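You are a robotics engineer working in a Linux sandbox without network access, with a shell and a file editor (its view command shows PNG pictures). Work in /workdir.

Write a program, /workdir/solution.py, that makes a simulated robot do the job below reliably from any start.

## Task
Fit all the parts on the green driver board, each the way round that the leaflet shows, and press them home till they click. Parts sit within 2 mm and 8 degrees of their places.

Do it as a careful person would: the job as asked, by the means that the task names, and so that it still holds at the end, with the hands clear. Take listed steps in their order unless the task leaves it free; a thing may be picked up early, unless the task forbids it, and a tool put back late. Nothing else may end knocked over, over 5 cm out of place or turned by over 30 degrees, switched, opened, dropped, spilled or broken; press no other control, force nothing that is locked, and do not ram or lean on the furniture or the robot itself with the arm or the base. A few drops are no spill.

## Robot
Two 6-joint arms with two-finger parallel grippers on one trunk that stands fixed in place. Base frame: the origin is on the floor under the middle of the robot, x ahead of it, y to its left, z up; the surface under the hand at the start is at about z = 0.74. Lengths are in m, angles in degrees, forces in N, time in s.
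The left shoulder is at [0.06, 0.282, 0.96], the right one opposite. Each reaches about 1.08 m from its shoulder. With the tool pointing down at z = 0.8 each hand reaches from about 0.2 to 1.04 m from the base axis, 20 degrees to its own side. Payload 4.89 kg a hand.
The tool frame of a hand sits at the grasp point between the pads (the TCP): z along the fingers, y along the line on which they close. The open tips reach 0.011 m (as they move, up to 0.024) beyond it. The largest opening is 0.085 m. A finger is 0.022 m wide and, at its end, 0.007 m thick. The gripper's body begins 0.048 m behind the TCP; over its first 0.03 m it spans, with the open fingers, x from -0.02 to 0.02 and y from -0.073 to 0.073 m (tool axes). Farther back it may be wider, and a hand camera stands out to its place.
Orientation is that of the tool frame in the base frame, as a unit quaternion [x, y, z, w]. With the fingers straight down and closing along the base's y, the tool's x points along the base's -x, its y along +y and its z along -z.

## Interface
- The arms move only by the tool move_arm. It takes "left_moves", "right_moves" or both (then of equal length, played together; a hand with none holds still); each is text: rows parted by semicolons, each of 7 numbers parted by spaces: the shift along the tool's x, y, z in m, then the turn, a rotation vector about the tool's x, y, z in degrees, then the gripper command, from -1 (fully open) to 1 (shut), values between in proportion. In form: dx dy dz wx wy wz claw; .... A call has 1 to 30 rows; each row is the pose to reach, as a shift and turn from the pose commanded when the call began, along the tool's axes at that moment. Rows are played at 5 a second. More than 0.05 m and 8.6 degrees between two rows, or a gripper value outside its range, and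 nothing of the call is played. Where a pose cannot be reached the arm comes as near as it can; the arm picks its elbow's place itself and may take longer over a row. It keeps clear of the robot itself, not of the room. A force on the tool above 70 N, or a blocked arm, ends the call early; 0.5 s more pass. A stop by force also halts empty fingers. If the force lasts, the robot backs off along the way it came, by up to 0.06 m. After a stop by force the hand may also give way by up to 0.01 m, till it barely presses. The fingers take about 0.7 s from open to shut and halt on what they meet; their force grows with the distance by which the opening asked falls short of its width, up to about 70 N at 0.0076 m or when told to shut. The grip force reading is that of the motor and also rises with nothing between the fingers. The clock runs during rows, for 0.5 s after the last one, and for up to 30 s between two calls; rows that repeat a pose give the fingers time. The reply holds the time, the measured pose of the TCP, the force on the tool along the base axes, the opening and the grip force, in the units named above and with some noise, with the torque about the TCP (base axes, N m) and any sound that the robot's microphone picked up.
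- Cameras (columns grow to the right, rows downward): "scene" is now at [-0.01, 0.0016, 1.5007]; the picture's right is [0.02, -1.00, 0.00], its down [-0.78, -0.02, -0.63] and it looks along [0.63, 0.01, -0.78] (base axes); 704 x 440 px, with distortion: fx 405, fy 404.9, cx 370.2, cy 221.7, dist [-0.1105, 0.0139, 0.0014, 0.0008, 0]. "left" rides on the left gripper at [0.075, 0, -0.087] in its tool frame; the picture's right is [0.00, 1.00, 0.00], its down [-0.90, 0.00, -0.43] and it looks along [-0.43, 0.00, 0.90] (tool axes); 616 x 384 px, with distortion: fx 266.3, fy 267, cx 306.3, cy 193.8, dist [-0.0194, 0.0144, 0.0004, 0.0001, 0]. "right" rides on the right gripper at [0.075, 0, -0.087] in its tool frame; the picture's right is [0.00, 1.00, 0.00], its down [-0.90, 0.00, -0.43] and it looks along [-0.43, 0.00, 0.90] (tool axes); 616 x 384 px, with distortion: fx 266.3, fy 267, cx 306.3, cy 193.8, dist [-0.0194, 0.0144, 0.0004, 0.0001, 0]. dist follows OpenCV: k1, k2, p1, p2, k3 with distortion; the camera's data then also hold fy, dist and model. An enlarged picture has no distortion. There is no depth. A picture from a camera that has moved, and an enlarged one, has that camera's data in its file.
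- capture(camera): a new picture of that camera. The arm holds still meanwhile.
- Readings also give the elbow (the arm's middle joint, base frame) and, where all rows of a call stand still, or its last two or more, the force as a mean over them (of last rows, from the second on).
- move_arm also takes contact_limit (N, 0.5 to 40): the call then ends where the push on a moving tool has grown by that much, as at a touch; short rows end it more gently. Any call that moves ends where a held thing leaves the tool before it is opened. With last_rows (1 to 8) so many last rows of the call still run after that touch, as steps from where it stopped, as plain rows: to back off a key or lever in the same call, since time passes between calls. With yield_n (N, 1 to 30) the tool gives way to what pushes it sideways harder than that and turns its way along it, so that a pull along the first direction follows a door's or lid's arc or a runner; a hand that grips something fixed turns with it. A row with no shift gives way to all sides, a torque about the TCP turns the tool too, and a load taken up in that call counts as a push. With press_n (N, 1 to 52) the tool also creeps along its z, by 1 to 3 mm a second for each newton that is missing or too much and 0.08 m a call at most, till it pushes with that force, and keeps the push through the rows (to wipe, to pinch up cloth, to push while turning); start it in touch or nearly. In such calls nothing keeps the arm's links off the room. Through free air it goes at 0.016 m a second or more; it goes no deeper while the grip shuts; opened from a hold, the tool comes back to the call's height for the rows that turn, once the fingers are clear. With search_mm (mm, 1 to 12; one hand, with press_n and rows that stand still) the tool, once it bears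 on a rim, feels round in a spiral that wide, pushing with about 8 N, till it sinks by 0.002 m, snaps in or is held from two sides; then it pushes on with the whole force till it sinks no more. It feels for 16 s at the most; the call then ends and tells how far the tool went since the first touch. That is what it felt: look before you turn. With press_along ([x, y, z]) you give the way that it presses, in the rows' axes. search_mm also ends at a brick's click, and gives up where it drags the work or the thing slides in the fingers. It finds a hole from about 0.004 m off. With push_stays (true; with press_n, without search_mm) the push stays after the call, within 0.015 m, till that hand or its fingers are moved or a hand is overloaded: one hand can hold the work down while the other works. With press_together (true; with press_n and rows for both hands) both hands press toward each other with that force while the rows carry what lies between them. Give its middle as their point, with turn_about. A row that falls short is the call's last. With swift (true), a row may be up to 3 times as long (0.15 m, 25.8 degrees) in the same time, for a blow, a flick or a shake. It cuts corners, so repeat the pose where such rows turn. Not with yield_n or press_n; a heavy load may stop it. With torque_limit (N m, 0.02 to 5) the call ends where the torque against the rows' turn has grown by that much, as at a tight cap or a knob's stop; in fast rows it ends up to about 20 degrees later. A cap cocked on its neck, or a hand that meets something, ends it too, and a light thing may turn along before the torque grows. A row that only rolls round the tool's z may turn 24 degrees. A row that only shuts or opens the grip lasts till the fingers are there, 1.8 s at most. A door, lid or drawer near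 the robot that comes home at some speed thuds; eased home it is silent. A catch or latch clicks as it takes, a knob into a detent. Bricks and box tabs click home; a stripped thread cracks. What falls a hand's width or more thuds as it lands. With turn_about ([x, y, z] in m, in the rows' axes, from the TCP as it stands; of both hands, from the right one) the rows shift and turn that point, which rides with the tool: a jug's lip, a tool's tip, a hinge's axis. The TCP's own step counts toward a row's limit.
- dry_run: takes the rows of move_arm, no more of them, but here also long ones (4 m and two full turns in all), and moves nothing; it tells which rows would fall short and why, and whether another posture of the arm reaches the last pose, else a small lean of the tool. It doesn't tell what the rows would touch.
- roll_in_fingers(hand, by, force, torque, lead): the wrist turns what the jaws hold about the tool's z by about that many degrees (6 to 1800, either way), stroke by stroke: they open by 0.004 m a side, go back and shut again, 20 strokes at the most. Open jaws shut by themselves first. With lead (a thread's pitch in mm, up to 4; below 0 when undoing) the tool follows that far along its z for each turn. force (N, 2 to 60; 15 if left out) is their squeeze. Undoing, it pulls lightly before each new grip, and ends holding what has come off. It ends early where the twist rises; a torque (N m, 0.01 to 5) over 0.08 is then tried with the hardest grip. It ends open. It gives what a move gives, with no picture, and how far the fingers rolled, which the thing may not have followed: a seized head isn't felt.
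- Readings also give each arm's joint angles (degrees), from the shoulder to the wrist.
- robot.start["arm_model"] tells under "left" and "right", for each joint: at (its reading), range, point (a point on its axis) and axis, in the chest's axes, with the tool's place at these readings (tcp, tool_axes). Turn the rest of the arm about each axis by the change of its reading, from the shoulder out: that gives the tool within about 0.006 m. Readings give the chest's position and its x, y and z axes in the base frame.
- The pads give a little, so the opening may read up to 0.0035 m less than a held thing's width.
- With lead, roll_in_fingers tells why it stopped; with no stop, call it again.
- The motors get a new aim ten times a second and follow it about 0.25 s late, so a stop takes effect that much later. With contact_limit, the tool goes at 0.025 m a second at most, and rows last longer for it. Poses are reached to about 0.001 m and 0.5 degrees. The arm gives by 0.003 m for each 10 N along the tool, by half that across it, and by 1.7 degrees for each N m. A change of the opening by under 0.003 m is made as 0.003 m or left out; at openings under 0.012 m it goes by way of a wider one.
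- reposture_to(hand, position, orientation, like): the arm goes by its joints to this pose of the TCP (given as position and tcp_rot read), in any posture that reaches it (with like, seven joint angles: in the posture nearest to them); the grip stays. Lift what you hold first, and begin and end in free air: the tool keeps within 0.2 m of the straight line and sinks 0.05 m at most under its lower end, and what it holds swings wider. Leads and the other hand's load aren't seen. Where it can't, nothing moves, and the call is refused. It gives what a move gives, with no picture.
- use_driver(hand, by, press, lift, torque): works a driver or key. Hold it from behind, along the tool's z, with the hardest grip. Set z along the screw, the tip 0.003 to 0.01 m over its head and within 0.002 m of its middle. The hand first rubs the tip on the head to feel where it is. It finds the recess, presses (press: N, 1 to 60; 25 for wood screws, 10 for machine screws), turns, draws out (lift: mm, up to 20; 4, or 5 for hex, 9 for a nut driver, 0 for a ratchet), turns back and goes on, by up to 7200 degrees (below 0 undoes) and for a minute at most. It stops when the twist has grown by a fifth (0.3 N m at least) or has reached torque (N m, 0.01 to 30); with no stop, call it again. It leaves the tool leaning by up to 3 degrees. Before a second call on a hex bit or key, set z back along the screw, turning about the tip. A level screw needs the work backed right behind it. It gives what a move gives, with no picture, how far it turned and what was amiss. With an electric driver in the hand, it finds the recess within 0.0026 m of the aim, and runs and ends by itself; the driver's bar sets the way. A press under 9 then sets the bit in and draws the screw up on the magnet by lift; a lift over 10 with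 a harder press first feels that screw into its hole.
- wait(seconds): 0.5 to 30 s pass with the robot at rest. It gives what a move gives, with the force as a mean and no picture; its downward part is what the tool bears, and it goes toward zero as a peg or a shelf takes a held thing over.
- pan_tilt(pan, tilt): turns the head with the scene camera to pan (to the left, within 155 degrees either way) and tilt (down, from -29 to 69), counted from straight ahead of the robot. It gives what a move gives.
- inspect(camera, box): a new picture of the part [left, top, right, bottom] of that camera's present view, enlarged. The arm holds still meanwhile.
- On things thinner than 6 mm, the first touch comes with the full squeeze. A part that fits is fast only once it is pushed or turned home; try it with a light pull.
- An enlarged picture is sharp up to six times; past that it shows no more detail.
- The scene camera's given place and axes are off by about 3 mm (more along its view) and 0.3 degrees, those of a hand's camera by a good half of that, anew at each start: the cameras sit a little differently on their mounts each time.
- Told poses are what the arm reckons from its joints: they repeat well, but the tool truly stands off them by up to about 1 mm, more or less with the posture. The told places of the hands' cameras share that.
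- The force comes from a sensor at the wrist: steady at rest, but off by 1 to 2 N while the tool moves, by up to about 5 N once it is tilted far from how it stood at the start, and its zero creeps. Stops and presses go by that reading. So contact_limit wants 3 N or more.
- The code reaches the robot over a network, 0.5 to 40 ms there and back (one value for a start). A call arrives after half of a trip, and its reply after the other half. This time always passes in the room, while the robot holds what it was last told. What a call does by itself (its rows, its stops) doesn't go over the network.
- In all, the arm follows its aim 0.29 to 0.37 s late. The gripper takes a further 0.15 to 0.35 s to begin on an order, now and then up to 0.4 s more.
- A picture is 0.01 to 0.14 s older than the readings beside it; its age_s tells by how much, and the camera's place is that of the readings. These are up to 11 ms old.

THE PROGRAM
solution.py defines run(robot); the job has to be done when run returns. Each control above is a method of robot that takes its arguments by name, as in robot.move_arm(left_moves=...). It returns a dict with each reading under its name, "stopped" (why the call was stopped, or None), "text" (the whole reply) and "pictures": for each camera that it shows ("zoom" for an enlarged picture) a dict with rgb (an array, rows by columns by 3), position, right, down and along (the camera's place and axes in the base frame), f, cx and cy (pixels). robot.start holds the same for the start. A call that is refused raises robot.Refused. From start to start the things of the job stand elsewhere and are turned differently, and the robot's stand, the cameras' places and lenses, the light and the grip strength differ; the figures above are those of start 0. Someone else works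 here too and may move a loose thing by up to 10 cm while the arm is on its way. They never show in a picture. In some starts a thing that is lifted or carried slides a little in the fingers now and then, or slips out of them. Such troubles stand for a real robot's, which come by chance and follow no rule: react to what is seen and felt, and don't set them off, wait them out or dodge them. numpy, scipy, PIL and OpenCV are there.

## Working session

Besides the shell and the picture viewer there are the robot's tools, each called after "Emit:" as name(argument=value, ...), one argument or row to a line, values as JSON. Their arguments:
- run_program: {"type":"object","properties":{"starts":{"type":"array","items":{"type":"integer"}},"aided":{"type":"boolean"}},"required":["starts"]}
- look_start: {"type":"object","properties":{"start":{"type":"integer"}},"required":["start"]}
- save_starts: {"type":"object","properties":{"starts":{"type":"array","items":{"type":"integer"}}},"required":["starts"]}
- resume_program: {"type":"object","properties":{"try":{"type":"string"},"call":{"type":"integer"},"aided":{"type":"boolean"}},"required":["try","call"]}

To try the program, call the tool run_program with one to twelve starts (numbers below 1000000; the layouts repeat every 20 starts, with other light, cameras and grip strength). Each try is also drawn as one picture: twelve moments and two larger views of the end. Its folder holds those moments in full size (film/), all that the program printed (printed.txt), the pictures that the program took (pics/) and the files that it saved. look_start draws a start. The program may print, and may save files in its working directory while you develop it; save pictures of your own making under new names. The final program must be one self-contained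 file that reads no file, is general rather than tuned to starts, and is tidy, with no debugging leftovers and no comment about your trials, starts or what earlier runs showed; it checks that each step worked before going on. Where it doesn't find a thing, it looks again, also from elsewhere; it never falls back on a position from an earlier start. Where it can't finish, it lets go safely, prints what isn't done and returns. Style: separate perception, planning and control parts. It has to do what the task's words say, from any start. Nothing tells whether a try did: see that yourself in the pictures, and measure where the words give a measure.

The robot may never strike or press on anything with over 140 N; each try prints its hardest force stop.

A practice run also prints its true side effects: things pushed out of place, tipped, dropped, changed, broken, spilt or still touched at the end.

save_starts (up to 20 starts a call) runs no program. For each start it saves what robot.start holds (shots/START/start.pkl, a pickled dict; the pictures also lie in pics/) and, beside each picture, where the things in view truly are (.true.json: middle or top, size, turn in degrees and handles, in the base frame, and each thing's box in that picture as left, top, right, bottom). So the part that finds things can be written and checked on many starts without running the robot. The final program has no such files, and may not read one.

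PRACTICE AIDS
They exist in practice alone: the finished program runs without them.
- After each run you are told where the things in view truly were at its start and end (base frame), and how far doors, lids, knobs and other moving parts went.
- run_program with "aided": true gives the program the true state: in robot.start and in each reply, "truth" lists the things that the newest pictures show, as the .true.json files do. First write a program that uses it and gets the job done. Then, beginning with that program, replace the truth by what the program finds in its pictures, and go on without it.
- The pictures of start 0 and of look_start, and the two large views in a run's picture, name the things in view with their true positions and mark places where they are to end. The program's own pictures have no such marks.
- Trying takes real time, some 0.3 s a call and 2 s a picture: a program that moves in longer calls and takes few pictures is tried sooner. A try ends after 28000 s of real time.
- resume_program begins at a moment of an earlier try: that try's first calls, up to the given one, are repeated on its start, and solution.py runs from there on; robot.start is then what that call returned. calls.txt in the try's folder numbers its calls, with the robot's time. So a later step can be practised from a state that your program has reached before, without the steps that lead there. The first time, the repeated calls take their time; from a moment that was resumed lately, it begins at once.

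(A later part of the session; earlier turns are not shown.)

```bash
cd /workdir; cat dev/dbg.py; cat dev/lg.py; cat dev/ins.py
```

```text
import time as _time, pickle as _pickle, functools as _ft
_N=[0]; _JOB=[None]; _T0=_time.time()
_NOW=[0]; _CALLS=[0]
def _t(): return _NOW[0]
_print=print
def print(*a,**k):
    _print(*a,**k) if a and str(a[0]).startswith(('Not done','!!','All the')) else None
    with open('log.txt','a') as f: _print(f'{_t():6.1f}',*a,file=f)
def _pack(v): return dict(rgb=np.clip(v.rgb,0,255).astype(np.uint8),camera=v.camera,f=v.f,centre=v.centre,covers=v.covers,fitted=[SEATS.index(x) for x in _JOB[0].fitted],board=_JOB[0].board,mat=_JOB[0].mat,bd=v.backdrop is not None)
def _save(tag,shape,pose,views,**extra):
    _N[0]+=1; ims=[]
    for v in views:
        im=v.rgb[:,:,::-1]; im=np.clip(255*(im/max(np.percentile(im,99.5),100))**0.8,0,255).astype(np.uint8).copy()
        o=outline_points(shape,pose,v,True) if pose is not None else None
        if o is not None:
            for p in o[1]: cv2.circle(im,(int(p[0]*16),int(p[1]*16)),14,(255,0,255),-1,cv2.LINE_AA,4)
        ims.append(cv2.resize(im,(616,385)))
    name=f'd{_N[0]:03d}_{tag}'.replace(' ','')
    cv2.imwrite(name+'.jpg',np.hstack(ims)); _pickle.dump(dict(views=[_pack(v) for v in views],pose=pose,**extra),open(name+'.pkl','wb')); return name[:4]
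def _r(x,n=1): return np.round(x,n).tolist()
def _diff(a,b,m=np.zeros(3)): return _r(apply(b,m)-apply(a,m),2),_r(a[:3,:3]@turn_between(a,b))
def _wrap(name,after,owner=None):
    old=getattr(owner,name) if owner else globals()[name]
    @_ft.wraps(old)
    def new(*a,**k):
        t=_time.process_time(); r=old(*a,**k); after(r,_time.process_time()-t,*a,**k); return r
    setattr(owner,name,new) if owner else globals().__setitem__(name,new)
_wrap('__init__',lambda r,t,s,robot:_JOB.__setitem__(0,s),Job)
_wrap('find_board',lambda r,t,views,*a:print('board',None if r is None else _r(r[:3,3]),_save('board',board_shape([]),r,views),_r(t)))
_wrap('find_camera_fix',lambda r,t,views,tool:print('fix',_r(r[0],2),_r(r[1][:3,3],2),_save('fix',Shape(pad_solids(85.1)),views[0].camera@inverse(r[1])@inverse(views[0].camera)@tool,views,tool=tool)))
_wrap('gauge',lambda r,t,s,side:print('table',side,_r(r,2)),Job)
_wrap('find_things',lambda r,t,views,board,*a:print('things',len(r),' '.join('PDBRGOY'[x.colour]+'%.0f,%.0f'%tuple(apply(inverse(board),x.middle)[:2]) for x in r),_save('survey',None,None,views,board=board)))
_wrap('recognise',lambda r,t,kinds,views,guess,mat:print('recognise',r[0].name,'q',_r(r[2],2),'at',_r(apply(inverse(_JOB[0].board)@r[1],r[0].shape.middle)),'off',_r(apply(r[1],r[0].shape.middle)-guess),'up',_r(r[1][2,:3],2),_save('rec_'+r[0].name,r[0].shape,r[1],views,guess=guess,kind=r[0].name),_r(t)))
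def _c(r,t,kind,pose,view): print('  confirm',None if r is None else (_diff(pose,r,kind.shape.middle),_r(rate_pose(kind.shape,r,[view])[1],2)),_save('conf_'+kind.name,kind.shape,pose if r is None else r,[view],prior=pose,kind=kind.name))
_wrap('confirm',_c)
_wrap('find_in_hand',lambda r,t,kind,held,tool,view:print('  in hand',_diff(held,r[0],kind.shape.middle),_r(r[1],2),_save('held_'+kind.name,kind.shape,tool@r[0],[view],held=held,tool=tool,kind=kind.name)))
_wrap('refine_board',lambda r,t,board,fitted,view:print('  board',_diff(board,r[0],apply(inverse(board),view.on_level(view.size/2,776))),_r(r[1],2),_save('reg',board_shape(fitted),r[0],[view],prior=board,fitted=[SEATS.index(s) for s in fitted])))
def _p(r,t,chains,terrain,kind,pose,seat,*a):
    print('PLAN',kind.name,seat.label,None if r is None else (r.side,'seat' if r.seats else 'table','w',_r(r.width),'' if r.exact else 'LOOSE','lean',_r(lean_of(pose@r.grip),0),_r(lean_of(r.target@r.grip),0),'cam',_r((pose@r.grip)[2,0],1),'up',_r(r.target[2,:3],2),'to',_r(r.target[:3,3],0),'cost',_r(r.cost,2)),_r(t))
_wrap('plan_move',_p)
def _rd(r,t,s,reply):
    s.reply=reply; s.force=np.array(reply[s.side+'_wrist_force']); _NOW[0]=reply['time_s']
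    if _NOW[0]>2300: raise RuntimeError('time cap')
    if reply.get('heard'): print('  heard',reply['heard'])
_wrap('read',_rd,Arm)
def _pl(r,t,s,poses,**o):
    if r and ('contact_limit' not in o or 'left the tool' in r or 'passed its limit' in r): print('  STOP',s.side,r[:230])
    extra={k:v for k,v in s.reply.items() if not k.startswith(('left','right','chest','head','pict','text','time','stopped','truth','stops so','hardest','heard'))}
    if 'press_n' in o: print('  press',o['press_n'],o.get('search_mm',''),_r(s.pose[:3,3]-_LAST[0][:3,3],2),_r(s.force),_r(s.gap),extra or '')
    elif extra: print('  reply',extra)
_wrap('play',_pl,Arm)
_LAST=[None]
def _lo(r,t,s,pose,*a,**k): _LAST[0]=pose; print('  lower',_r(s.pose[:3,3]-pose[:3,3],2),_r(s.force),'touch' if s.reply['stopped'] else '')
_wrap('lower',_lo,Arm)
_wrap('bear',lambda r,t,s,f:print('  b',_r(s.pose[:3,3]-_LAST[0][:3,3]),_r(s.force,0)),Arm)
_wrap('push',lambda r,t,s,th,m:print('  PUSH'),Job)
_wrap('set_opening',lambda r,t,s,o:print('  opening',_r(o),_r(s.gap),s.reply[s.side+'_gripper_force'],_r(s.force)),Arm)
_wrap('travel',lambda r,t,s,arm,pose,*a,**k:r or print('  travel failed',arm.side,_r(pose[:3,3],0),_diff(pose,arm.pose),arm.reply[arm.side+'_joint angles']),Job)
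_wrap('calibrate',lambda r,t,fix,tool,fv,board,bv:print('calibrate',_r(r[0][:3,3],2),_r(turn_between(np.eye(4),r[0]),2),'board',_r(r[1][:3,3],2),_save('cal',board_shape([]),r[1],[v.corrected(r[0]) for v in bv])))
_wrap('find_strays',lambda r,t,view,board,colour:print('strays',[(*_r(apply(inverse(board),x.middle)[:2],0),round(x.length)) for x in r],_save('strays',None,None,[view],colour=colour)))
_wrap('fit',lambda r,t,s,seat:print('== FIT',seat.kind.name,seat.label,r,'call',_CALLS[0]),Job)
_wrap('press_home',lambda r,t,s,*a:print('  press_home',r),Job)
_wrap('put_down',lambda r,t,s,*a:print('  PUT DOWN'),Job)
class _Robot:
    def __init__(s,r): s._r=r
    def __getattr__(s,n):
        if n in ('move_arm','inspect'): _CALLS[0]+=1
        return getattr(s._r,n)
_run0=run
def run(robot): _run0(_Robot(robot))
import sys,re
d=sys.argv[1]; a=float(sys.argv[2]) if len(sys.argv)>2 else 0; b=float(sys.argv[3]) if len(sys.argv)>3 else 1e9
brief=len(sys.argv)>4
import glob
d=glob.glob('/workdir/runs/%03d_start%s'%(int(d.split('_')[0]),d.split('_')[1]))[0]
last=None; out=[]
for l in open(d+'/log.txt'):
    m=re.match(r' *([\d.]+) (.*)',l)
    if not m: out.append('\n'+l.rstrip()); continue
    t=float(m[1]); s=m[2]
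    if not a<=t<=b: continue
    if 'it sank and bears' in s: continue
    s=re.sub(r"\{'the \w+ tool went since the first touch': \[.*\]\}",'',s)
    s=re.sub(r"stopped in row \d+ \(\w+ hand\): ",'',s)
    s=s.replace("'",'').replace(', ',',').replace('-0.0,','0,').replace('-0.0]','0]').replace('.0,',',').replace('.0]',']').replace('recognise','rec').replace('opening','op').replace('confirm','cf').replace('in hand','ih').replace('lean,','').replace('cost,','c').replace('((','(')
    if s.startswith('  op'): s='  '+' '.join(s.split()[:3])
    if s.startswith('things'): s=s if not brief else ' '.join(s.split()[:2]+s.split()[-1:])
    if brief and s.startswith(('  board','  ih')): continue
    s=s[:200]
    if s.startswith('  '): out.append(' |'+s.strip())
    else: out.append('\n%d %s'%(t,s))
print(''.join(out))
import sys,re,glob
for d in sorted(glob.glob('/workdir/runs/%03d_start*'%int(sys.argv[1]))):
    print('---',d[-10:])
    cur=None; n=0
    for l in open(d+'/log.txt'):
        m=re.match(r' *([\d.]+) (.*)',l)
        if not m: continue
        s=m[2]
        if s.startswith(('PLAN','==','things','recog')):
            if cur and 'T' in cur[1]: print(cur[0],cur[1])
            cur=None
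            if "'seat'" in s: cur=['%4d %s %s'%(float(m[1]),s[5:11],re.search(r"\('(\w)",s)[1]),'']; n=0
        elif cur:
            v=re.search(r'\[([-\d., ]+)\]',s)
            v=v and ','.join('%.1f'%float(x) for x in v[1].split(','))
            if s.startswith('  in hand'): cur[1]+=' h(%s)'%v.split(',')[0]; n=1
            elif s.startswith('  lower') and n: cur[1]+=' T(%s)'%v
            elif s.startswith('  press '): cur[1]+=' p%s(%s)'%(s.split()[1],v)
            elif 'heard' in s: cur[1]+=' !'
            elif s.startswith('  opening') and n: cur[1]+=' O'
```

Emit:
run_program(
  starts=[0,4,8,12],
)

```text
start 0: the program ran to its end; ended at 876 s after 516 calls; force stops 0; side effects: none; picture: runs/015_start0/film.png
truly, at the start (base frame, m): controller module middle [0.502, 0.258, 0.755], turned -17.0 degrees; red driver module middle [0.685, -0.128, 0.755], turned 110.0 degrees; red driver module middle [0.794, -0.024, 0.755], turned 119.0 degrees; red driver module middle [0.766, -0.179, 0.755], turned 72.0 degrees; display module middle [0.484, 0.167, 0.746], turned -105.0 degrees; blue relay middle [0.696, 0.218, 0.756], turned 76.0 degrees; blue relay middle [0.77, 0.28, 0.756], turned 128.0 degrees; yellow blade fuse middle [0.705, 0.36, 0.75], turned 103.0 degrees; green terminal plug middle [0.749, -0.125, 0.754], turned -36.0 degrees; green terminal plug middle [0.786, 0.034, 0.754], turned -151.0 degrees; green terminal plug middle [0.816, -0.214, 0.754], turned -129.0 degrees; orange terminal plug middle [0.626, 0.207, 0.753], turned 66.0 degrees; black knob middle [0.527, -0.044, 0.755], turned -117.0 degrees; black knob middle [0.419, -0.05, 0.747], turned 174.0 degrees; teal t-shirt middle [0.655, 0.529, 0.779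], its own corners (two of the hem, then the upper outer ends) [[0.65, 0.449, 0.746], [0.632, 0.524, 0.745], [0.753, 0.546, 0.745], [0.582, 0.468, 0.747]], the middle of its top edge [0.708, 0.621, 0.746], 17% lying open; white basket middle [0.665, 0.52, 0.78], turned 0.0 degrees
truly, at the end (base frame, m): controller module middle [0.618, 0.123, 0.778], turned -90.0 degrees; red driver module middle [0.668, -0.033, 0.781], turned -90.0 degrees; red driver module middle [0.668, 0.007, 0.781], turned -90.0 degrees; red driver module middle [0.668, 0.047, 0.781], turned -90.0 degrees; display module middle [0.618, 0.053, 0.777], turned -90.0 degrees; blue relay middle [0.708, 0.095, 0.782], turned 90.0 degrees; blue relay middle [0.668, 0.095, 0.782], turned 90.0 degrees; yellow blade fuse middle [0.669, 0.141, 0.78], turned 89.0 degrees; green terminal plug middle [0.712, 0.047, 0.779], turned -90.0 degrees; green terminal plug middle [0.712, -0.033, 0.78], turned -90.0 degrees; green terminal plug middle [0.712, 0.007, 0.78], turned -90.0 degrees; orange terminal plug middle [0.712, 0.141, 0.779], turned -90.0 degrees; black knob middle [0.618, 0.003, 0.784], turned -113.0 degrees; black knob middle [0.618, -0.035, 0.784], turned 172.0 degrees; teal t-shirt middle [0.655, 0.529, 0.779], its own corners (two of the hem, then the upper outer ends) [[0.65, 0.449, 0.746], [0.632, 0.524, 0.745], [0.753, 0.546, 0.745], [0.582, 0.468, 0.747]], the middle of its top edge [0.708, 0.621, 0.746], 17% lying open; folded teal t-shirt middle [0.666, -0.387, 0.771], turned -89.0 degrees
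All the parts are home.

start 4: the program ran to its end; ended at 1042 s after 592 calls; force stops 0; side effects: none; picture: runs/015_start4/film.png
truly, at the start (base frame, m): controller module middle [0.576, 0.179, 0.746], turned -76.0 degrees; red driver module middle [0.873, -0.064, 0.755], turned 15.0 degrees; red driver module middle [0.895, -0.12, 0.755], turned 25.0 degrees; red driver module middle [0.749, -0.287, 0.755], turned -114.0 degrees; display module middle [0.543, 0.12, 0.746], turned -15.0 degrees; blue relay middle [0.809, 0.152, 0.756], turned 136.0 degrees; blue relay middle [0.828, 0.233, 0.756], turned -118.0 degrees; yellow blade fuse middle [0.714, 0.27, 0.75], turned -80.0 degrees; green terminal plug middle [0.863, -0.199, 0.754], turned -171.0 degrees; green terminal plug middle [0.779, -0.22, 0.754], turned -45.0 degrees; orange terminal plug middle [0.867, 0.058, 0.753], turned -83.0 degrees; black knob middle [0.654, 0.022, 0.755], turned -71.0 degrees; black knob middle [0.648, -0.264, 0.755], turned 6.0 degrees; teal t-shirt middle [0.755, 0.479, 0.779], its own corners (two of the hem, then the upper outer ends) [[0.75, 0.398, 0.746], [0.732, 0.474, 0.745], [0.853, 0.495, 0.745], [0.682, 0.418, 0.747]], the middle of its top edge [0.808, 0.571, 0.746], 17% lying open; white basket middle [0.765, 0.47, 0.78], turned 0.0 degrees; green driver board middle [0.76, 0.005, 0.767], turned -90.0 degrees
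truly, at the end (base frame, m): controller module middle [0.718, 0.073, 0.778], turned -90.0 degrees; red driver module middle [0.768, -0.043, 0.781], turned -90.0 degrees; red driver module middle [0.768, -0.083, 0.781], turned -90.0 degrees; red driver module middle [0.768, -0.003, 0.781], turned -90.0 degrees; display module middle [0.718, 0.003, 0.777], turned -90.0 degrees; blue relay middle [0.808, 0.045, 0.782], turned 90.0 degrees; blue relay middle [0.768, 0.045, 0.782], turned -90.0 degrees; yellow blade fuse middle [0.768, 0.091, 0.779], turned 90.0 degrees; green terminal plug middle [0.812, -0.083, 0.78], turned -90.0 degrees; orange terminal plug middle [0.812, 0.091, 0.78], turned -90.0 degrees; black knob middle [0.718, -0.085, 0.784], turned -77.0 degrees; black knob middle [0.718, -0.047, 0.784], turned 11.0 degrees
All the parts are home.

start 8: the program ran to its end; ended at 918 s after 539 calls; force stops 1, the hardest at 70 N; side effects: none; picture: runs/015_start8/film.png
truly, at the start (base frame, m): controller module middle [0.564, 0.233, 0.755], turned -115.0 degrees; red driver module middle [0.695, -0.055, 0.759], turned -90.0 degrees; red driver module middle [0.857, -0.161, 0.755], turned 118.0 degrees; display module middle [0.595, 0.397, 0.754], turned -15.0 degrees; blue relay middle [0.801, 0.278, 0.756], turned 59.0 degrees; blue relay middle [0.801, 0.391, 0.756], turned 172.0 degrees; yellow blade fuse middle [0.786, 0.334, 0.75], turned -48.0 degrees; green terminal plug middle [0.812, -0.106, 0.754], turned 96.0 degrees; green terminal plug middle [0.82, 0.084, 0.754], turned 79.0 degrees; green terminal plug middle [0.726, -0.137, 0.754], turned 161.0 degrees; orange terminal plug middle [0.834, 0.288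, 0.753], turned -16.0 degrees; black knob middle [0.602, 0.032, 0.755], turned 42.0 degrees; black knob middle [0.609, -0.111, 0.755], turned -166.0 degrees; folded teal t-shirt middle [0.715, -0.337, 0.771], turned -89.0 degrees; folded teal t-shirt middle [0.718, -0.333, 0.75], turned -91.0 degrees; green driver board middle [0.71, 0.105, 0.767], turned -90.0 degrees
truly, at the end (base frame, m): controller module middle [0.668, 0.173, 0.778], turned -90.0 degrees; red driver module middle [0.718, 0.097, 0.781], turned -90.0 degrees; red driver module middle [0.718, 0.017, 0.781], turned -90.0 degrees; red driver module middle [0.718, 0.057, 0.781], turned -90.0 degrees; display module middle [0.668, 0.103, 0.777], turned -90.0 degrees; blue relay middle [0.758, 0.145, 0.782], turned 90.0 degrees; blue relay middle [0.718, 0.145, 0.782], turned 90.0 degrees; yellow blade fuse middle [0.718, 0.191, 0.779], turned 90.0 degrees; green terminal plug middle [0.762, 0.057, 0.78], turned -90.0 degrees; green terminal plug middle [0.762, 0.017, 0.78], turned -90.0 degrees; green terminal plug middle [0.762, 0.097, 0.78], turned -90.0 degrees; orange terminal plug middle [0.762, 0.191, 0.779], turned -90.0 degrees; black knob middle [0.668, 0.015, 0.784], turned 47.0 degrees; black knob middle [0.668, 0.053, 0.784], turned -168.0 degrees
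All the parts are home.

start 12: the program ran to its end; ended at 1034 s after 622 calls; force stops 1, the hardest at 70 N; side effects: none; picture: runs/015_start12/film.png
truly, at the start (base frame, m): controller module middle [0.485, 0.246, 0.755], turned -71.0 degrees; red driver module middle [0.633, -0.052, 0.755], turned 4.0 degrees; red driver module middle [0.59, -0.07, 0.755], turned -7.0 degrees; red driver module middle [0.595, -0.159, 0.759], turned -90.0 degrees; display module middle [0.456, 0.324, 0.753], turned -67.0 degrees; blue relay middle [0.627, 0.275, 0.756], turned -94.0 degrees; blue relay middle [0.692, 0.382, 0.756], turned -153.0 degrees; yellow blade fuse middle [0.546, 0.422, 0.747], turned 94.0 degrees; green terminal plug middle [0.735, -0.078, 0.754], turned -88.0 degrees; green terminal plug middle [0.738, -0.114, 0.754], turned 127.0 degrees; green terminal plug middle [0.576, -0.117, 0.754], turned 55.0 degrees; orange terminal plug middle [0.739, 0.32, 0.753], turned -35.0 degrees; black knob middle [0.407, 0.132, 0.748], turned -83.0 degrees; black knob middle [0.484, -0.181, 0.755], turned -25.0 degrees; folded teal t-shirt middle [0.615, -0.337, 0.771], turned -89.0 degrees; folded teal t-shirt middle [0.618, -0.333, 0.75], turned -91.0 degrees
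truly, at the end (base frame, m): controller module middle [0.568, 0.173, 0.778], turned -90.0 degrees; red driver module middle [0.619, 0.097, 0.781], turned -90.0 degrees; red driver module middle [0.618, 0.057, 0.781], turned -90.0 degrees; red driver module middle [0.619, 0.017, 0.781], turned -90.0 degrees; display module middle [0.568, 0.103, 0.776], turned -90.0 degrees; blue relay middle [0.658, 0.145, 0.782], turned 90.0 degrees; blue relay middle [0.619, 0.145, 0.782], turned -90.0 degrees; yellow blade fuse middle [0.618, 0.191, 0.779], turned 89.0 degrees; green terminal plug middle [0.662, 0.057, 0.779], turned -90.0 degrees; green terminal plug middle [0.662, 0.017, 0.779], turned -90.0 degrees; green terminal plug middle [0.662, 0.097, 0.779], turned -90.0 degrees; orange terminal plug middle [0.662, 0.191, 0.78], turned -90.0 degrees; black knob middle [0.568, 0.053, 0.784], turned -123.0 degrees; black knob middle [0.568, 0.015, 0.784], turned -23.0 degrees; teal t-shirt middle [0.605, 0.579, 0.779], its own corners (two of the hem, then the upper outer ends) [[0.6, 0.498, 0.746], [0.582, 0.574, 0.745], [0.703, 0.595, 0.745], [0.532, 0.518, 0.747]], the middle of its top edge [0.658, 0.671, 0.746], 17% lying open; folded teal t-shirt middle [0.615, -0.337, 0.771], turned -89.0 degrees
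All the parts are home.
```

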